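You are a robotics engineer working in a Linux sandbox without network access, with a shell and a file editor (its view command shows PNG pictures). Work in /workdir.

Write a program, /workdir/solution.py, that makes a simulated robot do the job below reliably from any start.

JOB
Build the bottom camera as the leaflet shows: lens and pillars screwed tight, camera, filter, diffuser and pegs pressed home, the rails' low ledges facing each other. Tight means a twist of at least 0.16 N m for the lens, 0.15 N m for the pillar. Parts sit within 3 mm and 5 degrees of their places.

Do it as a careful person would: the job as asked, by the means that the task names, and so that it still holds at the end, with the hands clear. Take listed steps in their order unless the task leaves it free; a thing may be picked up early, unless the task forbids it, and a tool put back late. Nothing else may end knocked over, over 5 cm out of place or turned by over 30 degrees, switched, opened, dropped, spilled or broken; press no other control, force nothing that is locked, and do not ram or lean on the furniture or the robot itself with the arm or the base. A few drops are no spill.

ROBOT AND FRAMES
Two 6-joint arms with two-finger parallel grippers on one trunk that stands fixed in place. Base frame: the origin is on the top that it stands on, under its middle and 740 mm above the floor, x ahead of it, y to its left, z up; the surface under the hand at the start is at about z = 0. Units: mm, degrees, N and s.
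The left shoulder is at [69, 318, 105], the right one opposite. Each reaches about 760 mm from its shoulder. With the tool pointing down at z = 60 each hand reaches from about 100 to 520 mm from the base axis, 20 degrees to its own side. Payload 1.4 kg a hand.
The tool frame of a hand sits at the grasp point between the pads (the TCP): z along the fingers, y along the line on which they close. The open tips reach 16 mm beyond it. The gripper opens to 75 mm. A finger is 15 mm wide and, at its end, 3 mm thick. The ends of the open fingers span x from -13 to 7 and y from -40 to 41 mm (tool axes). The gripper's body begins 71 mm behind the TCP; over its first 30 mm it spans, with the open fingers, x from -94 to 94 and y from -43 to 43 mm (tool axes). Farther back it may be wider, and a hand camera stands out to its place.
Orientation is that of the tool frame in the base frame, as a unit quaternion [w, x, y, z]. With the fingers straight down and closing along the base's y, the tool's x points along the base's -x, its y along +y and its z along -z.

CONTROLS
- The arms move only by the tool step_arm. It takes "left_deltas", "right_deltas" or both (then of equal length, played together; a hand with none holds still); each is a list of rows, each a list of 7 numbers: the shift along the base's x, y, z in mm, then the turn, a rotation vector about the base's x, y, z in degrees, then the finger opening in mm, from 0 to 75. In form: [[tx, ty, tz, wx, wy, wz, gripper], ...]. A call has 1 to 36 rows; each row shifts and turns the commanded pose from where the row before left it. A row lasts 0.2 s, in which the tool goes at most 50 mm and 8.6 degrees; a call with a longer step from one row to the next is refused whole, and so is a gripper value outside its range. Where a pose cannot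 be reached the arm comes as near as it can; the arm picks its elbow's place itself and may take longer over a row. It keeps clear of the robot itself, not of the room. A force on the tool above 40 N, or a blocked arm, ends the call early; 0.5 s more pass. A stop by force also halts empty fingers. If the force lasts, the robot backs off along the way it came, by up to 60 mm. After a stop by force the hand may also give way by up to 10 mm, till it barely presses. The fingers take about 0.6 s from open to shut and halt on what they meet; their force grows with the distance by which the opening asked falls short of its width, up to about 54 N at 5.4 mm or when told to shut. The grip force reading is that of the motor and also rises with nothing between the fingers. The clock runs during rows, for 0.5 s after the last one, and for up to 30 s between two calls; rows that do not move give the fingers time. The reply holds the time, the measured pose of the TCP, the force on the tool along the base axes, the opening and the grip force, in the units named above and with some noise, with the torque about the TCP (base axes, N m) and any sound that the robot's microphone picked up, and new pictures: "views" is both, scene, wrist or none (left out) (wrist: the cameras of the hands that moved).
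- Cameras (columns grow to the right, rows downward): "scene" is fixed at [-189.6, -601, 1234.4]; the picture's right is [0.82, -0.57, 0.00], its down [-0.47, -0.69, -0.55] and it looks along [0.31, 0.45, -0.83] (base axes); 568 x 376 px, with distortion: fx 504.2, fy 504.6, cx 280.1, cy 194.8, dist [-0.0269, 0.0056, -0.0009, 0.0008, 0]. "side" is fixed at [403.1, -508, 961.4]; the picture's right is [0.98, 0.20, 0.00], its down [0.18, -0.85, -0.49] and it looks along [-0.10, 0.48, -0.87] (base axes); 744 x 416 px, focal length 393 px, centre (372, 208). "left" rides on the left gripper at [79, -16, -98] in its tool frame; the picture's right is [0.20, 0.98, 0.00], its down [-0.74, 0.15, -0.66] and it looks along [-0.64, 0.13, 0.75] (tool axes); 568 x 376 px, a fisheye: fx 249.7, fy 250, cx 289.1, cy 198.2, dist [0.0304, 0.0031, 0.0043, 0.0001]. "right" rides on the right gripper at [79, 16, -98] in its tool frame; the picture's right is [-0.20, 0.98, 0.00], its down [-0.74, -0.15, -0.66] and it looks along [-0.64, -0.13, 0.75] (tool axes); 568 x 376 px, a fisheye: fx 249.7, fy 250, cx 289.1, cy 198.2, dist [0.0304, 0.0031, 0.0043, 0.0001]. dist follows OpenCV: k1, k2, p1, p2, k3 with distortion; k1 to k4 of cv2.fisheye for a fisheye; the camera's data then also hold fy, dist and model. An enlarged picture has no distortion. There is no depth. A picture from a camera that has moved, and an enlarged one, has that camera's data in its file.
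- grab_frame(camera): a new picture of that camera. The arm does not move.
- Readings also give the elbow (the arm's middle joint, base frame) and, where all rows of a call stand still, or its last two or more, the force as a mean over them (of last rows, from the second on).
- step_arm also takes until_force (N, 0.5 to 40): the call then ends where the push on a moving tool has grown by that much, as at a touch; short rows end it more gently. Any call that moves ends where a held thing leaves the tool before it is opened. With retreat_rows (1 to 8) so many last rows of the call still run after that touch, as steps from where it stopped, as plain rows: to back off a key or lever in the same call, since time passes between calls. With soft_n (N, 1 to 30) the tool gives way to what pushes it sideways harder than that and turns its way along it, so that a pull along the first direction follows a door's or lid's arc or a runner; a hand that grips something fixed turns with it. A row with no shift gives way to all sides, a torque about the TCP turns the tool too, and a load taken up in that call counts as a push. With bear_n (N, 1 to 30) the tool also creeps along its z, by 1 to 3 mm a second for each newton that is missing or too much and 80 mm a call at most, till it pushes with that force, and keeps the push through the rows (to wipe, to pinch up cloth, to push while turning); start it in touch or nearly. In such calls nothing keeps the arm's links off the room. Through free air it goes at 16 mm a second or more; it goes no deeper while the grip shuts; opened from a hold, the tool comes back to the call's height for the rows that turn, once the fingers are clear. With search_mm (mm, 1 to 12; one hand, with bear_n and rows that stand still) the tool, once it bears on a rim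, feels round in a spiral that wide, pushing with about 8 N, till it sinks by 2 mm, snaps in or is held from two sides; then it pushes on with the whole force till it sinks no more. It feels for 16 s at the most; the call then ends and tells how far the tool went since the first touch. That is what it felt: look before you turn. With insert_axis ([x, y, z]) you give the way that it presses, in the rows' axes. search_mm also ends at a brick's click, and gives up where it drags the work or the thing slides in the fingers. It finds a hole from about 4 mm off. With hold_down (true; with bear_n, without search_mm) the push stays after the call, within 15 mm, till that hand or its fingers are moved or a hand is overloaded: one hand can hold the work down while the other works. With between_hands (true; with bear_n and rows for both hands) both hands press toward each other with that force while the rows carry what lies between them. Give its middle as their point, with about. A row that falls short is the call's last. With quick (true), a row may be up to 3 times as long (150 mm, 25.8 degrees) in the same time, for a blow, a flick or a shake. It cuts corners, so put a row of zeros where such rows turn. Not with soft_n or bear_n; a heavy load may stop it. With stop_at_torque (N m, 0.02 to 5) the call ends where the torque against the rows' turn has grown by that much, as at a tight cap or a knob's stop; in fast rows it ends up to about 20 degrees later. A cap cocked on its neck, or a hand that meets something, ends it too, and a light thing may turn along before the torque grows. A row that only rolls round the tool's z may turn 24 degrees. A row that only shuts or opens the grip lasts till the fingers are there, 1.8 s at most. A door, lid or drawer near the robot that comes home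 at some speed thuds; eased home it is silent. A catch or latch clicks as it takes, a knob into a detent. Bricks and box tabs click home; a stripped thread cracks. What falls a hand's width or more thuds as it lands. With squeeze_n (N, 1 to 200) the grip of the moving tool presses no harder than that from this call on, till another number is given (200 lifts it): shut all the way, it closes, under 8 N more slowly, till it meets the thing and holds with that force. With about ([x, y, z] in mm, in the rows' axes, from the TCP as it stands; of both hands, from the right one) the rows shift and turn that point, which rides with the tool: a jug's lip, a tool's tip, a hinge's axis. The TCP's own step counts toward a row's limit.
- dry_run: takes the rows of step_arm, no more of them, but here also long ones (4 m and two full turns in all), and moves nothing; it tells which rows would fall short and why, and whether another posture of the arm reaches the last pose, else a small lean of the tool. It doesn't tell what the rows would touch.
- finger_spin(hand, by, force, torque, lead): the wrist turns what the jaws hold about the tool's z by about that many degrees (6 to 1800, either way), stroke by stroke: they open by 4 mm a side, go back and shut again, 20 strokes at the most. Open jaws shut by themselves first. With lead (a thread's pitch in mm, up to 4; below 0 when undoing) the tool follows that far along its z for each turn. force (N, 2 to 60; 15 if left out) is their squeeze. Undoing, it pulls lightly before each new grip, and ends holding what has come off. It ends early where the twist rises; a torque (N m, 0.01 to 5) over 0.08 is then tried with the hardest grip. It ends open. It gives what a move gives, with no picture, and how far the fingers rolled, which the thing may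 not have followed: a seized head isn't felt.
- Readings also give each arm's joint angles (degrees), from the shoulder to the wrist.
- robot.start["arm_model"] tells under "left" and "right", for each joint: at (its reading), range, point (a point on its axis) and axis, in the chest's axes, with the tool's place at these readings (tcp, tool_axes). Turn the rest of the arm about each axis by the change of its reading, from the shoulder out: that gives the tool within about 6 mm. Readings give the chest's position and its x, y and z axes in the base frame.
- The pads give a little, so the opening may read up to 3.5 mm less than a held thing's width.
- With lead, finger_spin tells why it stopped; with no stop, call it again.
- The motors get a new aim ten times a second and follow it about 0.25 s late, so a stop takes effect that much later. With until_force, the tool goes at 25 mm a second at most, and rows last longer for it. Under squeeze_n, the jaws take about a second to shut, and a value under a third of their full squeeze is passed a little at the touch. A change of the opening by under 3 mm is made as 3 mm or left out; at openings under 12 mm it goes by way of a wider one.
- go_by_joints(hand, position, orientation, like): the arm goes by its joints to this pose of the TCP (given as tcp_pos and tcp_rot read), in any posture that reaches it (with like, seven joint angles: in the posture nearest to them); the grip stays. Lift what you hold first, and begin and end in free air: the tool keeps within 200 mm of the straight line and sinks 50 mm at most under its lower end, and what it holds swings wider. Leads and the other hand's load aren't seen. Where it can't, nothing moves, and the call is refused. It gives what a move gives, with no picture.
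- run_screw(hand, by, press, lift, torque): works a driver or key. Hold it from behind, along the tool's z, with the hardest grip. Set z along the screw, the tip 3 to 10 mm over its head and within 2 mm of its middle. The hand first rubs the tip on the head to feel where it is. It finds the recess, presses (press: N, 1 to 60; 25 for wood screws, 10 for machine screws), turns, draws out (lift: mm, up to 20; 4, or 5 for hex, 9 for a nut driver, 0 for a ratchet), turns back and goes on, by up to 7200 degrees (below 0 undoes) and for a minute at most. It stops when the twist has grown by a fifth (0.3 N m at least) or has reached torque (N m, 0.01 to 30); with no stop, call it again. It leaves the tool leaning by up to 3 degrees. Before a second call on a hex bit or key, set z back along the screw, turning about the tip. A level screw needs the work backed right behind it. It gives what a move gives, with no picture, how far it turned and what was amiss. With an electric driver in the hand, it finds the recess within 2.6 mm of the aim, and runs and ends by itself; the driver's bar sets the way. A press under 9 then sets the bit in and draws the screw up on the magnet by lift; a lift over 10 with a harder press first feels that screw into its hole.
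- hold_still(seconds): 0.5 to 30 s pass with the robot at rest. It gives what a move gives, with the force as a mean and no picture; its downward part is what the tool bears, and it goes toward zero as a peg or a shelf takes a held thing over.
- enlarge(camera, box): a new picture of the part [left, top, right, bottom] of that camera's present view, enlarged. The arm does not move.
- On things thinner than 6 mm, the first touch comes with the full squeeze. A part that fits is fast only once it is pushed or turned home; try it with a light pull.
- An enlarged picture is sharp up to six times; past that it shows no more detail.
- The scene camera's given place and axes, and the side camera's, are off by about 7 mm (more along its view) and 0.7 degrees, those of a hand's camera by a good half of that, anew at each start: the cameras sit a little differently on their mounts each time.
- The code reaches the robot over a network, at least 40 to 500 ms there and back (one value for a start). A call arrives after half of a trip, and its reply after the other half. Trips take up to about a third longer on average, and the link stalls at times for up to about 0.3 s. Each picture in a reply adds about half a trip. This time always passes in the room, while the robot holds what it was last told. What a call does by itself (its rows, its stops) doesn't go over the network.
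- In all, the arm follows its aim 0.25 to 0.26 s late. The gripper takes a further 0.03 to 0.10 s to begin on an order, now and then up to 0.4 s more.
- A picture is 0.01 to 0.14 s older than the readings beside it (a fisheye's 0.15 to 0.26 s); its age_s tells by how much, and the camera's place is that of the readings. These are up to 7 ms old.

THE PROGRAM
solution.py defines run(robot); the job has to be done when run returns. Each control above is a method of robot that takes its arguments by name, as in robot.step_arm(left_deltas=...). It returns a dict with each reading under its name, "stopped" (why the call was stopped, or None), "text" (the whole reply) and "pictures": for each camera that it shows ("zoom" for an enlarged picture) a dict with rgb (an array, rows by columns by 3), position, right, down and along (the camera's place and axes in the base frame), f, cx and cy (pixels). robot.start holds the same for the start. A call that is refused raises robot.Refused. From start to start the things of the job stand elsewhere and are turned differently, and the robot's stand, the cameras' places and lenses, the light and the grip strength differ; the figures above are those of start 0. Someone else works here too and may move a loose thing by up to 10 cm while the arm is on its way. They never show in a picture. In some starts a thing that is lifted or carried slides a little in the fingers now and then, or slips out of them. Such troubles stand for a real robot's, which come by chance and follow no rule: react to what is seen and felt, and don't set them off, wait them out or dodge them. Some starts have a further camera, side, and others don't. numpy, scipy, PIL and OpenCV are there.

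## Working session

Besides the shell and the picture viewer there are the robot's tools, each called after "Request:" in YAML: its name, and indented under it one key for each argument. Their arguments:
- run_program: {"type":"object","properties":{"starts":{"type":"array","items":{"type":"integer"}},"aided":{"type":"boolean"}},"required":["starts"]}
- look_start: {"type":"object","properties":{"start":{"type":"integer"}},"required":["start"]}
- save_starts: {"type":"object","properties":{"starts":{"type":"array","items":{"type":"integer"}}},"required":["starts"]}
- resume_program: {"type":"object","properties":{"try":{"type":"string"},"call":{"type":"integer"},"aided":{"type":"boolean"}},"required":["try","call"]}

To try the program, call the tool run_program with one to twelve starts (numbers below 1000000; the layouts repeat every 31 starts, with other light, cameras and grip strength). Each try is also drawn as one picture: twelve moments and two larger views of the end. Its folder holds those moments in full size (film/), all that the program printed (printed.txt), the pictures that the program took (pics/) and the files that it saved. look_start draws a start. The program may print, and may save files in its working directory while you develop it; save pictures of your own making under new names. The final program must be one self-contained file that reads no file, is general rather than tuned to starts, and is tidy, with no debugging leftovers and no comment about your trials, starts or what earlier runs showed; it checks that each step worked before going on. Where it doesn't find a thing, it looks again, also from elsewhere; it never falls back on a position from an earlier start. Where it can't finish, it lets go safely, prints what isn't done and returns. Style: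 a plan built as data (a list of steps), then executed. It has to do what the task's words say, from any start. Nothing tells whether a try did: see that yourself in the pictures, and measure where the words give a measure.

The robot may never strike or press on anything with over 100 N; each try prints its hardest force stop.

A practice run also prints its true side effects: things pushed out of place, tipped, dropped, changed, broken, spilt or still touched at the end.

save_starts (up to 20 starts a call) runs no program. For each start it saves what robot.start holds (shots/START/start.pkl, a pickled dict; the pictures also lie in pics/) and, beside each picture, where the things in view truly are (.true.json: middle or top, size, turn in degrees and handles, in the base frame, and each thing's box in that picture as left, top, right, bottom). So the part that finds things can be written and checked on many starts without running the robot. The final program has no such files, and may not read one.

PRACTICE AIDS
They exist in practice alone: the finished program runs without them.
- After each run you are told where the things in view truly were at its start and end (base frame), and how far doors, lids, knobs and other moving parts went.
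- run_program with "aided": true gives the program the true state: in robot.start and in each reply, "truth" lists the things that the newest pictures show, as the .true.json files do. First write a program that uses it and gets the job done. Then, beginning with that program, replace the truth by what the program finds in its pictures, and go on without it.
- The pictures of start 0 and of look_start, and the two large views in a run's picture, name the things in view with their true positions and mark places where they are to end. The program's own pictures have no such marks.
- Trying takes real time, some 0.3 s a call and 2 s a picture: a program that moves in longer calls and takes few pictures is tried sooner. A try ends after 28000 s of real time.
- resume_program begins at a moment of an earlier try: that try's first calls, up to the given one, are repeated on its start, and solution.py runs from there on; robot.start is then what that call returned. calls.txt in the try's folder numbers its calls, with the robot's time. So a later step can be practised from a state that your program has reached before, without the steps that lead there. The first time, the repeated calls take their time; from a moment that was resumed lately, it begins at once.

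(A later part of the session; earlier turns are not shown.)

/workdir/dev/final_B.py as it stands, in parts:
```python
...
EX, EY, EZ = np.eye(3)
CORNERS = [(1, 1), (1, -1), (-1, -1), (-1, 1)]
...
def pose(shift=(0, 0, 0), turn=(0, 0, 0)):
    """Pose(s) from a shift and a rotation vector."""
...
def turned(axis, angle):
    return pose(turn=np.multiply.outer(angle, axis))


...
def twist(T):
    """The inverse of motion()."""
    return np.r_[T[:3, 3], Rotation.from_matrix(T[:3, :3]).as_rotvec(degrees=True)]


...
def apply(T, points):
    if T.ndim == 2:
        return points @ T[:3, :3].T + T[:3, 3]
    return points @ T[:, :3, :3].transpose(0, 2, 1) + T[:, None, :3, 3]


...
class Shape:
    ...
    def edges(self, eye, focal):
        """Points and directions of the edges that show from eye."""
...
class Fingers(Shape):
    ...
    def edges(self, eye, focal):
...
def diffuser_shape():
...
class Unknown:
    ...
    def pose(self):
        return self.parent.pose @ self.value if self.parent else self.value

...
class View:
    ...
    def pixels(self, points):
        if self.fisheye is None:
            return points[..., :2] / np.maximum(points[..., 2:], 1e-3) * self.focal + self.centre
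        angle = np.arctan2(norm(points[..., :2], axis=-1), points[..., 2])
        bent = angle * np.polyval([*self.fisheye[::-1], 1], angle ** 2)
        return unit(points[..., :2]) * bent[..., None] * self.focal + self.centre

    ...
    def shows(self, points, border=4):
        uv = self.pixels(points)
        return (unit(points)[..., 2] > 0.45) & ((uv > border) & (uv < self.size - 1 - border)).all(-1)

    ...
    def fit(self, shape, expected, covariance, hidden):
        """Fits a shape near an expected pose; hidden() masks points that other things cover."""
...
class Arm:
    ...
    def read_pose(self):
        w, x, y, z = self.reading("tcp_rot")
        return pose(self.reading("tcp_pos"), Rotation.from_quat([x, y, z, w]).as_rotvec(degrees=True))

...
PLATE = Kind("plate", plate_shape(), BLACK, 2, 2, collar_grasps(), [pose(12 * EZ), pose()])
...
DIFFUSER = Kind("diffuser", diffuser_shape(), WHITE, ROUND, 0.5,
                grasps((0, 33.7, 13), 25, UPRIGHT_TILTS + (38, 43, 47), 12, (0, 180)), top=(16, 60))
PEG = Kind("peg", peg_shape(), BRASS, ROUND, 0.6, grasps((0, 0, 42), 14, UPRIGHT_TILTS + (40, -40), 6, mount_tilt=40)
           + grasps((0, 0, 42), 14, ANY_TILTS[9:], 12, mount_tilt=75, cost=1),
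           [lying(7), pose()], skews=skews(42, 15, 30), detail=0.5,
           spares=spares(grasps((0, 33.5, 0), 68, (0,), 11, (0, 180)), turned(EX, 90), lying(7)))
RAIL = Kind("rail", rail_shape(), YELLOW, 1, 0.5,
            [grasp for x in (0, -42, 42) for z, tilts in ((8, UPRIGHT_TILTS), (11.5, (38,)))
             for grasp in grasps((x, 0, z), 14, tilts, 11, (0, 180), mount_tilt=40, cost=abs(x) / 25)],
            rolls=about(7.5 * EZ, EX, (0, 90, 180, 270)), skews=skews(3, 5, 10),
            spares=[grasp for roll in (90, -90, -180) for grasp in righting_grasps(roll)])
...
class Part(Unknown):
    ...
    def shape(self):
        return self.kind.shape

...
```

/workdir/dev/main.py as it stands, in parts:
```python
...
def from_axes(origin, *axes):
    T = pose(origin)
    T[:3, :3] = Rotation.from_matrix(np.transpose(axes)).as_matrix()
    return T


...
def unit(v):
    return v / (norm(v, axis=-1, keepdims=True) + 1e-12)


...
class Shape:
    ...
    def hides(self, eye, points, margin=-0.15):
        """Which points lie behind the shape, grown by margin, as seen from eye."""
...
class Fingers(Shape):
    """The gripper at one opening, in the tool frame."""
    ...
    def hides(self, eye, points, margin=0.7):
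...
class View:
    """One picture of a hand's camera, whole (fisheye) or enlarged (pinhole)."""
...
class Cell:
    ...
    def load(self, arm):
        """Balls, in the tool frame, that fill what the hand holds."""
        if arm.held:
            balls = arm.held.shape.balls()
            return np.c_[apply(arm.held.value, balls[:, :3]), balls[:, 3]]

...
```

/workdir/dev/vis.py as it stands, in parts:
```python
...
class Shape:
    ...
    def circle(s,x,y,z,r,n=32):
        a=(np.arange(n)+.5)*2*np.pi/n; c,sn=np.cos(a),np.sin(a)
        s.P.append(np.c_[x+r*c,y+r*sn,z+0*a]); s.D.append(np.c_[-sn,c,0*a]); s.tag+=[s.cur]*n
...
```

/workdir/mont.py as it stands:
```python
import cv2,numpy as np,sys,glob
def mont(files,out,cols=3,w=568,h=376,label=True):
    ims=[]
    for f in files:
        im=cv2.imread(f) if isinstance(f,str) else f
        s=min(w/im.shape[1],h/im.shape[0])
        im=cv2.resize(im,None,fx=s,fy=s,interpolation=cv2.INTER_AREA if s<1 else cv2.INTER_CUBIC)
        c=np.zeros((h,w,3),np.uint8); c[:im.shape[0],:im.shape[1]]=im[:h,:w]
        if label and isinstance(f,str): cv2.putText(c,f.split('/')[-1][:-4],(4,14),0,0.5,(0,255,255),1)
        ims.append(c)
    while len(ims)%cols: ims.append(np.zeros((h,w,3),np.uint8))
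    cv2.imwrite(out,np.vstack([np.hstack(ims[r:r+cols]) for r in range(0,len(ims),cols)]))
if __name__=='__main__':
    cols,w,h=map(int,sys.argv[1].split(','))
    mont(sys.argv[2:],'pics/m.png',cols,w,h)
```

```bash
cd /workdir/dev; cat > t60.py <<'E'
import sys,json,glob,os,pickle
from main import *
np.set_printoptions(precision=1,suppress=True,linewidth=160)
S=sys.argv[1]; D=f'/workdir/runs/043_start{S}/pics/'
def view(n):
    f=glob.glob(D+f'{n:03d}_*.json')[0]; j=json.load(open(f)); j['rgb']=cv2.imread(f[:-4]+'png')[:,:,::-1]; return View(j)
tr={}
for f in glob.glob(f'/workdir/shots/{S}/pics/*.true.json'):
    j=json.load(open(f)); j=j if isinstance(j,list) else j.get('things',j)
    for t in j: tr[t['name']]=t
print([ (k,v) for k,v in tr.items() if 'base' in k])
E
python t60.py 100; python t60.py 27; cd ..; python mont.py 3,640,640 runs/043_start100/pics/{1253,1279,2312}_zoom.png
```

```text
[('camera base', {'name': 'camera base', 'centre': [336.0, 86.0, 13.0], 'size': [176.0, 140.0, 26.0], 'yaw': -177.0, 'tilt': 0, 'foot_top_z': [0.0, 26.0], 'box': [-9, 129, 46, 228]})]
[('camera base', {'name': 'camera base', 'centre': [323.0, -50.0, 13.0], 'size': [176.0, 140.0, 26.0], 'yaw': -90.0, 'tilt': 0, 'foot_top_z': [0.0, 26.0], 'box': [2, -37, 88, 94]})]
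```

View /workdir/pics/m.png

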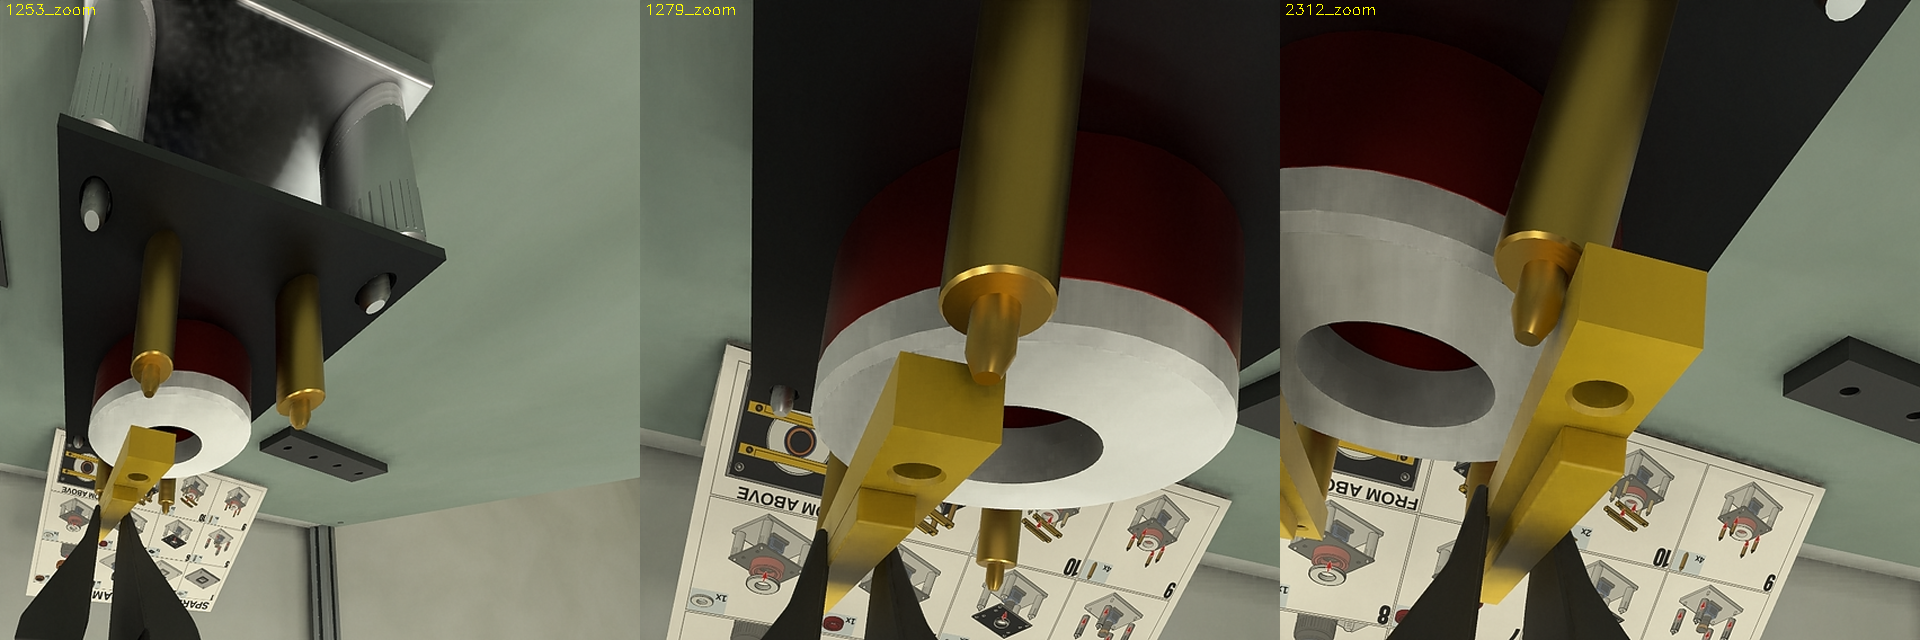

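```bash
cd /workdir/dev; cat >> t60.py <<'E'
b=tr['camera base']; B=pose((b['centre'][0],b['centre'][1],0),(0,0,b['yaw'])); P=B@pose((0,0,94))
nohide=lambda p: np.zeros(len(p),bool)
def draw(im,v,shape,T,c):
    p,_=shape.edges(inv(T)[:3,3],v.focal[0]); q=apply(T,p); q=q[v.shows(q)]
    for u in v.pixels(q): cv2.circle(im,tuple(map(int,u*2+1)),1,c,-1)
def best(v,shape,T,sig,n=6,hid=nohide):
    fs=[v.fit(shape,T,np.diag(np.square(sig)),hid) for _ in range(n)]
    return max(filter(None,fs),key=lambda f:f.merit,default=None)
asm=diffuser_shape()
out=[]; corr=np.eye(4); rail=None
for n in map(int,sys.argv[2:]):
    v=view(n); im=cv2.resize(np.ascontiguousarray(v.rgb[:,:,::-1]),None,fx=2,fy=2)
    T=corr@inv(v.read_pose)@P
    f=best(v,PLATE.shape,T,(8,8,8,2,2,2) if not out else (2,2,2,.5,.5,.5),10 if not out else 2)
    if not out: corr=f.pose@inv(T); T=f.pose
    line=f'{n} plate q {f.quality:.2f} {twist(inv(T)@f.pose)}'
    draw(im,v,PLATE.shape,T,(0,0,255))
    d=best(v,DIFFUSER.shape,T@pose((0,0,28)),(3,3,3,1,1,1),2); line+=f' | diff {d.quality:.2f} {twist(inv(T@pose((0,0,28)))@d.pose)[:5]}'; draw(im,v,DIFFUSER.shape,d.pose,(0,255,0))
    pegs=sorted([T@pose((64*a,28*c,-2)) for a,c in CORNERS],key=lambda X:norm(X[:3,3]))
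    for X in pegs[:2]:
        g=best(v,PEG.shape,X,(3,3,3,2,2,1),2)
        if g: line+=f' | peg {g.quality:.2f} tip {apply(inv(T)@g.pose,np.array([[0,0,67.]]))[0]}'; draw(im,v,PEG.shape,g.pose,(255,255,0))
    if rail is None:
        c=[best(v,RAIL.shape,T@turned(EZ,s)@pose((0,28,56+27)),(10,5,8,2,4,2),6) for s in (0,180)]
        r=max(filter(None,c),key=lambda f:f.merit); rail=(v.read_pose@r.pose,v.read_pose)
        hand=inv(v.read_pose)@rail[0]; cam0=v.read_pose
    else:
        r=best(v,RAIL.shape,rail,(2,1,2,1,2,1),2)
    rail=r.pose
    line+=f' | rail {r.quality:.2f} cam {r.pose[:3,3]} onplate {twist(inv(T)@r.pose)}'; draw(im,v,RAIL.shape,r.pose,(255,0,255))
    print(line); out.append(cv2.resize(im,(640,640)))
while len(out)%3: out.append(out[0]*0)
cv2.imwrite('/workdir/pics/m.png',np.vstack([np.hstack(out[i:i+3]) for i in range(0,len(out),3)]))
E
python - <<'E'
import json,glob
for n in (1253,1254,1256,1262,1279,1284):
    j=json.load(open(f'/workdir/runs/043_start100/pics/{n}_zoom.json')); print(n,j)
E
time python t60.py 100 1253 1254 1256 1262 1265 1279
```

```text
1253 {'position': [218.8, 48.4, 222.0], 'right': [-0.2108, 0.9767, -0.0418], 'down': [0.2243, 0.09, 0.9704], 'along': [0.9515, 0.1951, -0.2381], 'f': 220.2, 'cx': 95.6, 'cy': 472.0, 'age_s': 0.208}
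1254 {'position': [218.5, 48.6, 222.1], 'right': [-0.2101, 0.9768, -0.0415], 'down': [0.2263, 0.0898, 0.9699], 'along': [0.9512, 0.1944, -0.2399], 'f': 531.4, 'cx': 193.4, 'cy': 518.0, 'age_s': 0.214}
1256 {'position': [221.8, 48.0, 210.2], 'right': [-0.2166, 0.9753, -0.0447], 'down': [0.2239, 0.0942, 0.9701], 'along': [0.9503, 0.2, -0.2387], 'f': 528.8, 'cx': 192.8, 'cy': 518.2, 'age_s': 0.2}
1262 {'position': [223.0, 46.6, 209.3], 'right': [-0.2239, 0.9734, -0.0496], 'down': [0.2105, 0.098, 0.9726], 'along': [0.9516, 0.2073, -0.2269], 'f': 538.5, 'cx': 190.0, 'cy': 521.4, 'age_s': 0.194}
1279 {'position': [228.7, 44.2, 197.4], 'right': [-0.2277, 0.9716, -0.0643], 'down': [0.1738, 0.1055, 0.9791], 'along': [0.9581, 0.2118, -0.1929], 'f': 515.7, 'cx': 181.9, 'cy': 526.3, 'age_s': 0.197}
1284 {'position': [224.0, 49.3, 211.1], 'right': [-0.2229, 0.974, -0.0392], 'down': [0.2175, 0.0889, 0.972], 'along': [0.9503, 0.2081, -0.2316], 'f': 506.9, 'cx': 184.7, 'cy': 523.3, 'age_s': 0.2}
[('camera base', {'name': 'camera base', 'centre': [336.0, 86.0, 13.0], 'size': [176.0, 140.0, 26.0], 'yaw': -177.0, 'tilt': 0, 'foot_top_z': [0.0, 26.0], 'box': [-9, 129, 46, 228]})]
1253 plate q 0.35 [-0. -0.  0. -0.  0. -0.] | diff 0.68 [ -2.5   1.5 -10.2   0.9  -2.7] | peg 1.00 tip [59.5 28.3 58.6] | peg 0.85 tip [ 59.3 -27.5  57.5] | rail 0.71 cam [  0.3 -16.  150.8] onplate [-16.4  28.3  71.8   0.7  -1.3  -1.6]
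1254 plate q 0.22 [-2.  -0.4 -0.8  0.2  0.2  0.2] | diff 0.60 [-3.4  1.  -9.9  0.9 -2.6] | peg 0.93 tip [59.2 28.1 59.4] | rail 0.61 cam [  0.4 -16.  150.6] onplate [-15.8  28.   71.6   0.5  -1.4  -1.6]
1256 plate q 0.27 [-0.5 -1.7  3.7  0.2 -0.1  0.3] | diff 0.60 [ -4.8   0.7 -10.2   1.1  -2.7] | peg 0.93 tip [57.4 27.8 58.9] | rail 0.66 cam [  0.6 -16.2 150. ] onplate [-18.5  28.   59.9   0.7  -1.9  -1.1]
1262 plate q 0.24 [-1.8 -1.7  4.7 -0.3  0.4  0.4] | diff 0.48 [ -5.2   0.8 -10.    1.3  -2.3] | peg 0.94 tip [56.4 28.  58.7] | rail 0.71 cam [  1.  -17.  150.1] onplate [-20.1  28.2  59.8   0.6  -2.6  -0.6]
1265 plate q 0.22 [ 0.6 -0.5 -3.6  0.3 -0.2  0.2] | diff 0.61 [ -5.3   0.7 -10.4   0.9  -2.6] | peg 0.80 tip [56.6 28.6 58.3] | rail 0.67 cam [  1.3 -17.6 149.9] onplate [-20.4  29.3  54.4   2.4  -2.8  -0.5]
1279 plate q 0.20 [ 3.4 -1.5 -0.9  0.3 -0.2  0.1] | diff 0.59 [ -6.    0.1 -10.4   0.7  -2.4] | peg 0.94 tip [55.8 27.7 58.1] | rail 0.68 cam [  1.1 -17.1 150. ] onplate [-27.5  30.5  52.8   1.5  -0.7  -0.1]
real	0m12.066s
user	0m12.043s
sys	0m0.256s
```

View /workdir/pics/m.png

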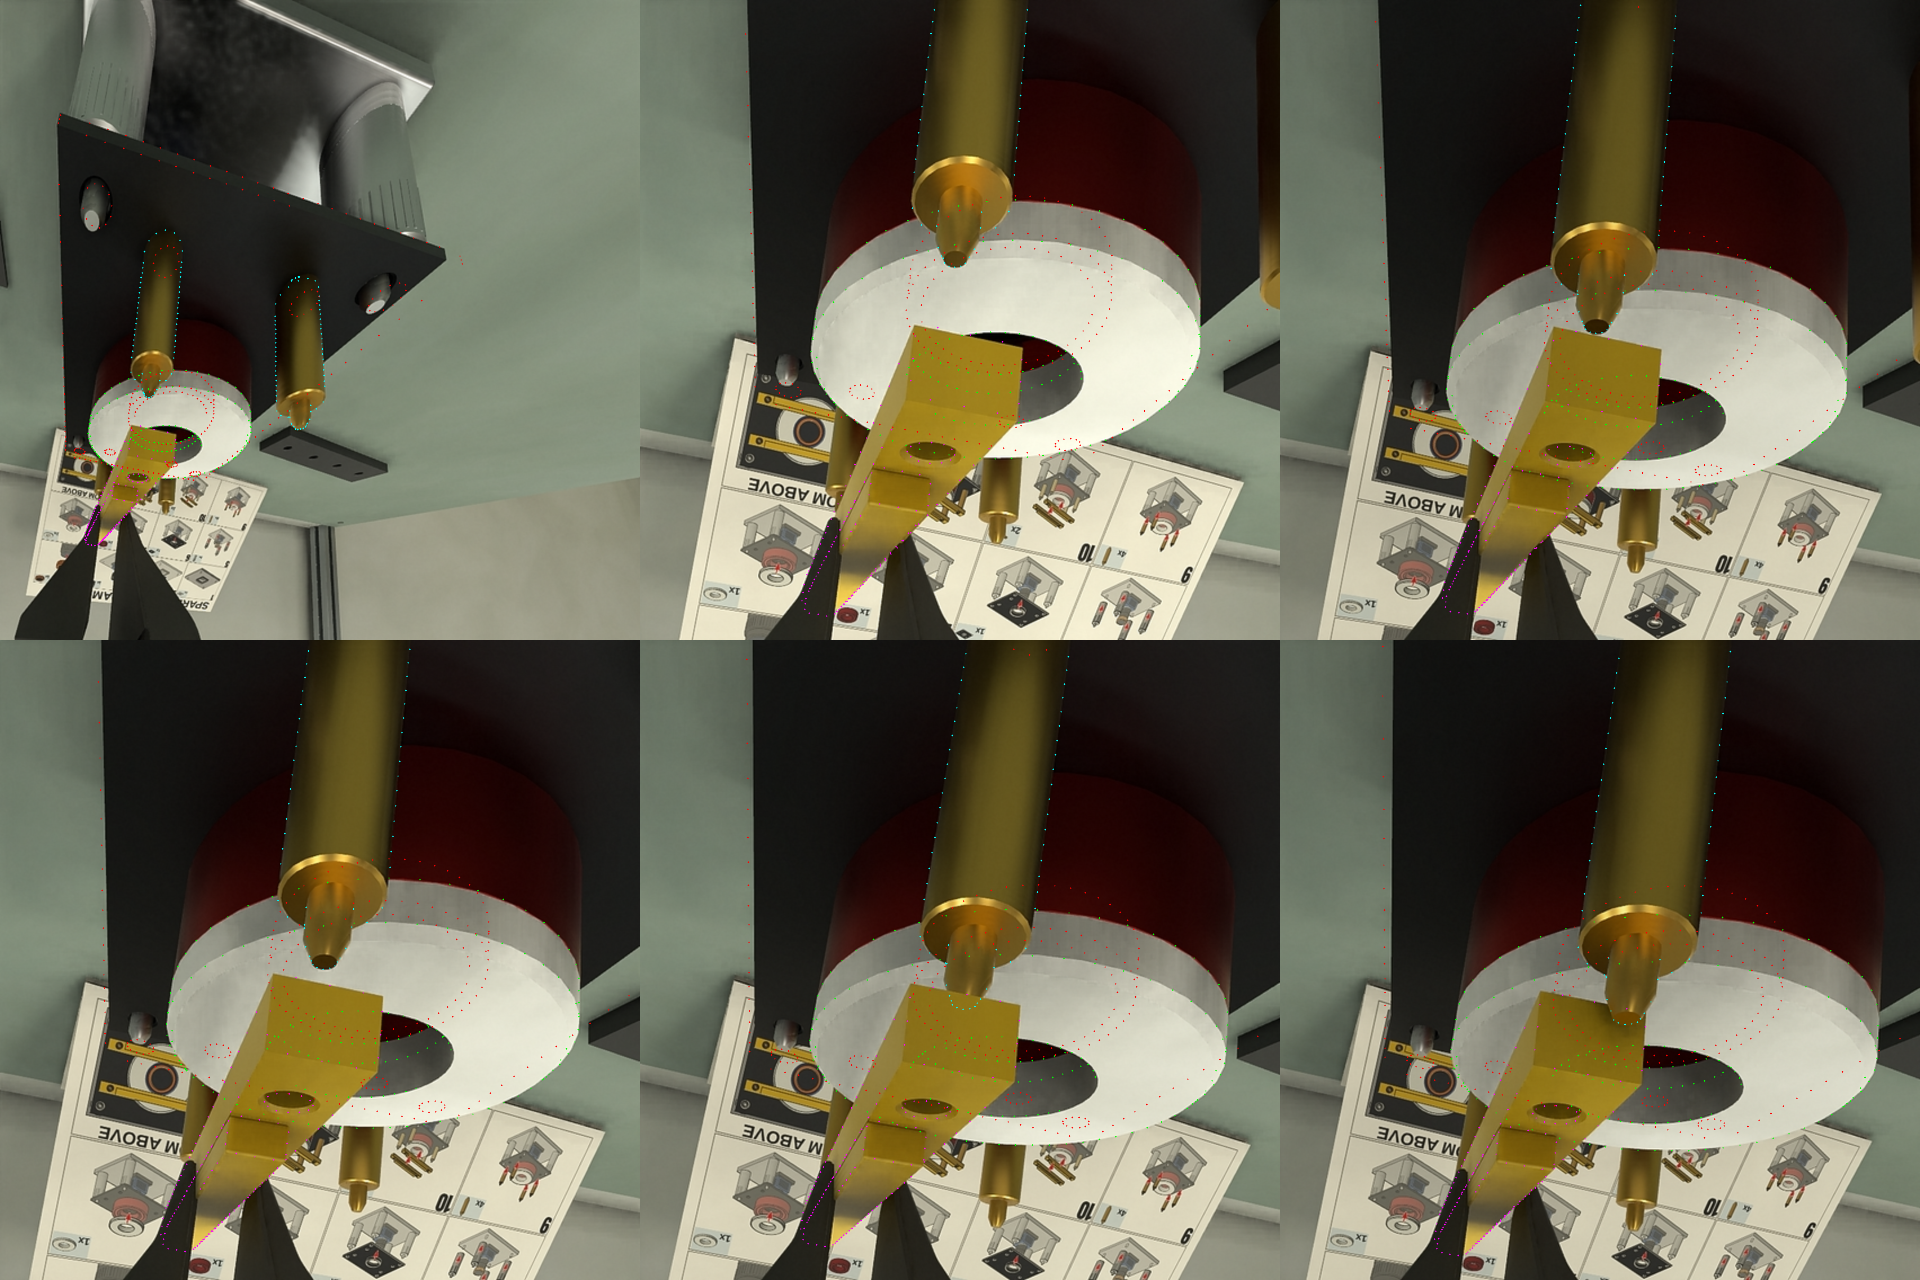

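```bash
cd /workdir/dev; cat > t61.py <<'E'
import sys,json,glob,os
from main import *
np.set_printoptions(precision=1,suppress=True,linewidth=200)
S=sys.argv[1]; D=f'/workdir/runs/043_start{S}/pics/'
def view(n):
    f=glob.glob(D+f'{n:03d}_*.json')[0]; j=json.load(open(f)); j['rgb']=cv2.imread(f[:-4]+'png')[:,:,::-1]; return View(j)
B={'100':(338,87,-177),'27':(323,-50,-90)}[S]; P=pose((B[0],B[1],94),(0,0,B[2]))
nohide=lambda p: np.zeros(len(p),bool)
def best(v,shape,T,sig,n=6,hid=nohide):
    return max(filter(None,[v.fit(shape,T,np.diag(np.square(sig)),hid) for _ in range(n)]),key=lambda f:f.merit,default=None)
def draw(im,v,shape,T,c):
    p,_=shape.edges(inv(T)[:3,3],v.focal[0]); q=apply(T,p); q=q[v.shows(q)]
    for u in v.pixels(q): cv2.circle(im,tuple(map(int,u*2+1)),2,c,-1)
CAM={s:from_axes((79,16*k,-98),unit(np.array((-.2*k,.98,0))),unit(np.array((-.74,-.15*k,-.66))),unit(np.array((-.64,-.13*k,.75)))) for s,k in(('l',-1),('r',1))}
out=[]
for n in map(int,sys.argv[3:]):
    v=view(n); im=cv2.resize(np.ascontiguousarray(v.rgb[:,:,::-1]),None,fx=2,fy=2); T=inv(v.read_pose)@P
    res=[]
    for s,C in CAM.items():
        tool=v.read_pose@inv(C); R=inv(P)@tool
        side=0 if R[1,3]>0 else 180
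        X=inv(C)@inv(tool)@P@turned(EZ,side)
        up=X[:3,2]; upt=C[:3,:3]@up; upt[1]=0; upt=unit(upt); y=np.array([0,np.sign((C[:3,:3]@X[:3,1])[1]),0.])
        G=from_axes(np.array([0,0,11.])-8*upt,np.cross(y,upt),y,upt)
        hid=lambda p,C=C: Fingers(12).hides(C[:3,3],apply(C,p),3)
        r=best(v,RAIL.shape,inv(C)@G,(8,3,4,1,3,1),3,hid)
        if r: res.append((r.merit,s,r,G,C,hid,side))
    _,s,r,G,C,hid,side=max(res,key=lambda x:x[0])
    e=np.sign(inv(r.pose)[0,3])
    g=best(v,PEG.shape,r.pose@pose((64*e,0,-58-12)),(6,5,6,1.5,1.5,1),4,lambda p: RAIL.shape.hides(inv(r.pose)[:3,3],apply(inv(r.pose),p),0.5))
    print(n,s,side,f'rail q {r.quality:.2f} vs nominal',twist(inv(G)@C@r.pose),'e',e,f'| peg q {g.quality:.2f} tip-hole',apply(inv(r.pose)@g.pose,np.array([[0,0,67.4]]))[0]-(64*e,0,0),flush=True)
    if sys.argv[2]=='y':
        for dx in (-12,-6,6,12):
            o=[]
            for sx in (1,4,8):
                f=v.fit(RAIL.shape,r.pose@pose((dx*e,0,0)),np.diag(np.square((sx,.3,.7,.3,.7,.4))),hid); o.append(f'sx{sx}: q {f.quality:.2f} x {e*twist(inv(r.pose)@f.pose)[0]:.1f} sur {f.surprise:.0f}')
            print('    start',dx,o)
    draw(im,v,RAIL.shape,r.pose,(255,0,255)); draw(im,v,PEG.shape,g.pose,(255,255,0)); cv2.putText(im,str(n),(3,40),0,1.4,(0,0,255),3); out.append(cv2.resize(im,(384,384),interpolation=cv2.INTER_AREA))
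while len(out)%5: out.append(out[0]*0)
cv2.imwrite(f'/workdir/pics/m{S}.png',np.vstack([np.hstack(out[i:i+5]) for i in range(0,len(out),5)]))
E
ls ../runs/043_start100/pics | grep png | sed 's/_.*//' | sort -n | awk '($1>1850&&$1<1890)||($1>2105&&$1<2135)||($1>2690&&$1<2730)' | tr '\n' ' '; echo
(python t61.py 100 y 1256 1734 > a.txt 2>&1; python t61.py 100 n 1761 1875 1904 1934 2123 2155 2212 2719 2779 3047 >> a.txt 2>&1) & python t61.py 27 n 1295 1303 1326 1333 1338 1346 1356 1479 1518 1555; wait; cat a.txt
```

```text
1851 1852 1854 1857 1860 1862 1864 1866 1869 1872 1875 1878 1880 1882 1885 1888 2107 2109 2111 2114 2117 2120 2123 2125 2128 2131 2133 2691 2692 2694 2696 2699 2702 2705 2708 2711 2714 2717 2719 2722 2725 2727 2729 
1295 r 0 rail q 0.78 vs nominal [ 0.8  1.2 -3.2  0.1 -0.6 -0.2] e 1.0 | peg q 1.00 tip-hole [ 1.4  0.9 -2.6]
1303 r 0 rail q 0.76 vs nominal [ 0.7  1.2 -3.2  0.6 -0.7 -0.2] e 1.0 | peg q 1.00 tip-hole [ 1.4  4.7 -5.3]
1326 r 180 rail q 0.70 vs nominal [-0.4 -0.9  0.5  0.2  0.4  0.1] e -1.0 | peg q 1.00 tip-hole [-2.3 -1.5 -3.4]
1333 r 180 rail q 0.67 vs nominal [-0.2 -0.9  0.4  0.5 -0.1  0.1] e -1.0 | peg q 0.97 tip-hole [-3.2 -1.2 -1.4]
1338 r 180 rail q 0.70 vs nominal [-0.2 -0.7  0.7  0.7  0.3  0.2] e -1.0 | peg q 0.97 tip-hole [-2.  -1.2 -6.4]
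1346 r 180 rail q 0.75 vs nominal [-0.9 -0.7  0.7  0.7  1.2  0. ] e -1.0 | peg q 1.00 tip-hole [ 0.9 -0.5 -5.2]
1356 r 180 rail q 0.74 vs nominal [-0.4 -0.7  0.7  0.8  0.1  0.2] e -1.0 | peg q 0.97 tip-hole [-0.2 -2.6 -5.9]
1479 r 180 rail q 0.73 vs nominal [-0.8 -0.7  0.1  1.   1.   0.1] e -1.0 | peg q 0.73 tip-hole [  0.8  -7.1 -15.7]
1518 l 180 rail q 0.79 vs nominal [ 8.6 -2.2  6.6 -0.3  0.3  0.2] e 1.0 | peg q 0.92 tip-hole [  1.    4.  -16.1]
1555 l 180 rail q 0.76 vs nominal [ 8.8 -2.2  6.5  0.1 -0.1 -0. ] e 1.0 | peg q 0.98 tip-hole [ 0.   0.7 -2.5]
1256 l 0 rail q 0.83 vs nominal [-12.6  -2.3  -1.4  -0.2  -3.   -0.3] e 1.0 | peg q 0.96 tip-hole [11.   0.9 -3.7]
    start -12 ['sx1: q 0.58 x -11.7 sur 0', 'sx4: q 0.84 x -0.1 sur 9', 'sx8: q 0.84 x -0.0 sur 2']
    start -6 ['sx1: q 0.59 x -5.3 sur 1', 'sx4: q 0.82 x -0.1 sur 2', 'sx8: q 0.84 x -0.0 sur 1']
    start 6 ['sx1: q 0.62 x 6.1 sur 0', 'sx4: q 0.86 x 0.1 sur 2', 'sx8: q 0.86 x 0.0 sur 1']
    start 12 ['sx1: q 0.59 x 12.0 sur 0', 'sx4: q 0.69 x 0.3 sur 9', 'sx8: q 0.86 x 0.0 sur 2']
1734 r 0 rail q 0.75 vs nominal [-3.7  0.8 -3.9  1.6 -2.  -0.1] e 1.0 | peg q 1.00 tip-hole [-3.2  0.8 -2.7]
    start -12 ['sx1: q 0.55 x -10.4 sur 4', 'sx4: q 0.70 x -0.1 sur 9', 'sx8: q 0.73 x 0.0 sur 2']
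    start -6 ['sx1: q 0.63 x -3.0 sur 12', 'sx4: q 0.71 x -0.0 sur 2', 'sx8: q 0.75 x 0.0 sur 1']
    start 6 ['sx1: q 0.61 x 5.6 sur 0', 'sx4: q 0.75 x 0.1 sur 2', 'sx8: q 0.76 x 0.1 sur 1']
    start 12 ['sx1: q 0.65 x 11.7 sur 0', 'sx4: q 0.75 x 0.3 sur 9', 'sx8: q 0.76 x 0.1 sur 2']
1761 r 0 rail q 0.75 vs nominal [-3.5  0.8 -3.8  1.8 -2.6 -0. ] e 1.0 | peg q 0.97 tip-hole [-1.3 -1.  -4.6]
1875 l 180 rail q 0.82 vs nominal [ 4.3  2.7  1.9  1.2  4.6 -0.3] e -1.0 | peg q 1.00 tip-hole [ 4.8 -1.9 -0.3]
1904 l 180 rail q 0.82 vs nominal [ 4.4  2.8  2.4  1.1  4.2 -0.2] e -1.0 | peg q 0.98 tip-hole [ 1.3 -0.8 -8. ]
1934 l 180 rail q 0.79 vs nominal [ 4.1  2.8  2.7  0.9  4.2 -0.3] e -1.0 | peg q 1.00 tip-hole [ 1.5 -2.3 -6.2]
2123 l 180 rail q 0.87 vs nominal [ 5.1  2.7  1.   0.8  4.1 -0.2] e -1.0 | peg q 0.36 tip-hole [ 1.5 -3.2 -1.2]
2155 l 180 rail q 0.86 vs nominal [ 5.   2.8  1.3  1.1  4.3 -0.1] e -1.0 | peg q 0.34 tip-hole [ 0.9 -2.9 -1.8]
2212 l 180 rail q 0.81 vs nominal [ 4.9  2.9  1.8  1.   3.8 -0. ] e -1.0 | peg q 0.28 tip-hole [ 4.3 -5.4 -3.3]
2719 r 180 rail q 0.69 vs nominal [ 1.8 -0.1 -4.4  0.1  2.2  0.4] e -1.0 | peg q 0.93 tip-hole [  1.6 -10.4  -3.7]
2779 r 180 rail q 0.79 vs nominal [ 2.3 -0.2 -4.8  0.7  2.2  0.4] e -1.0 | peg q 0.37 tip-hole [-1.  -3.7 -2.6]
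3047 r 180 rail q 0.73 vs nominal [ 2.1 -0.2 -4.6  0.3  1.4  0.4] e -1.0 | peg q 0.40 tip-hole [ 4.  -3.1 -2.5]
```

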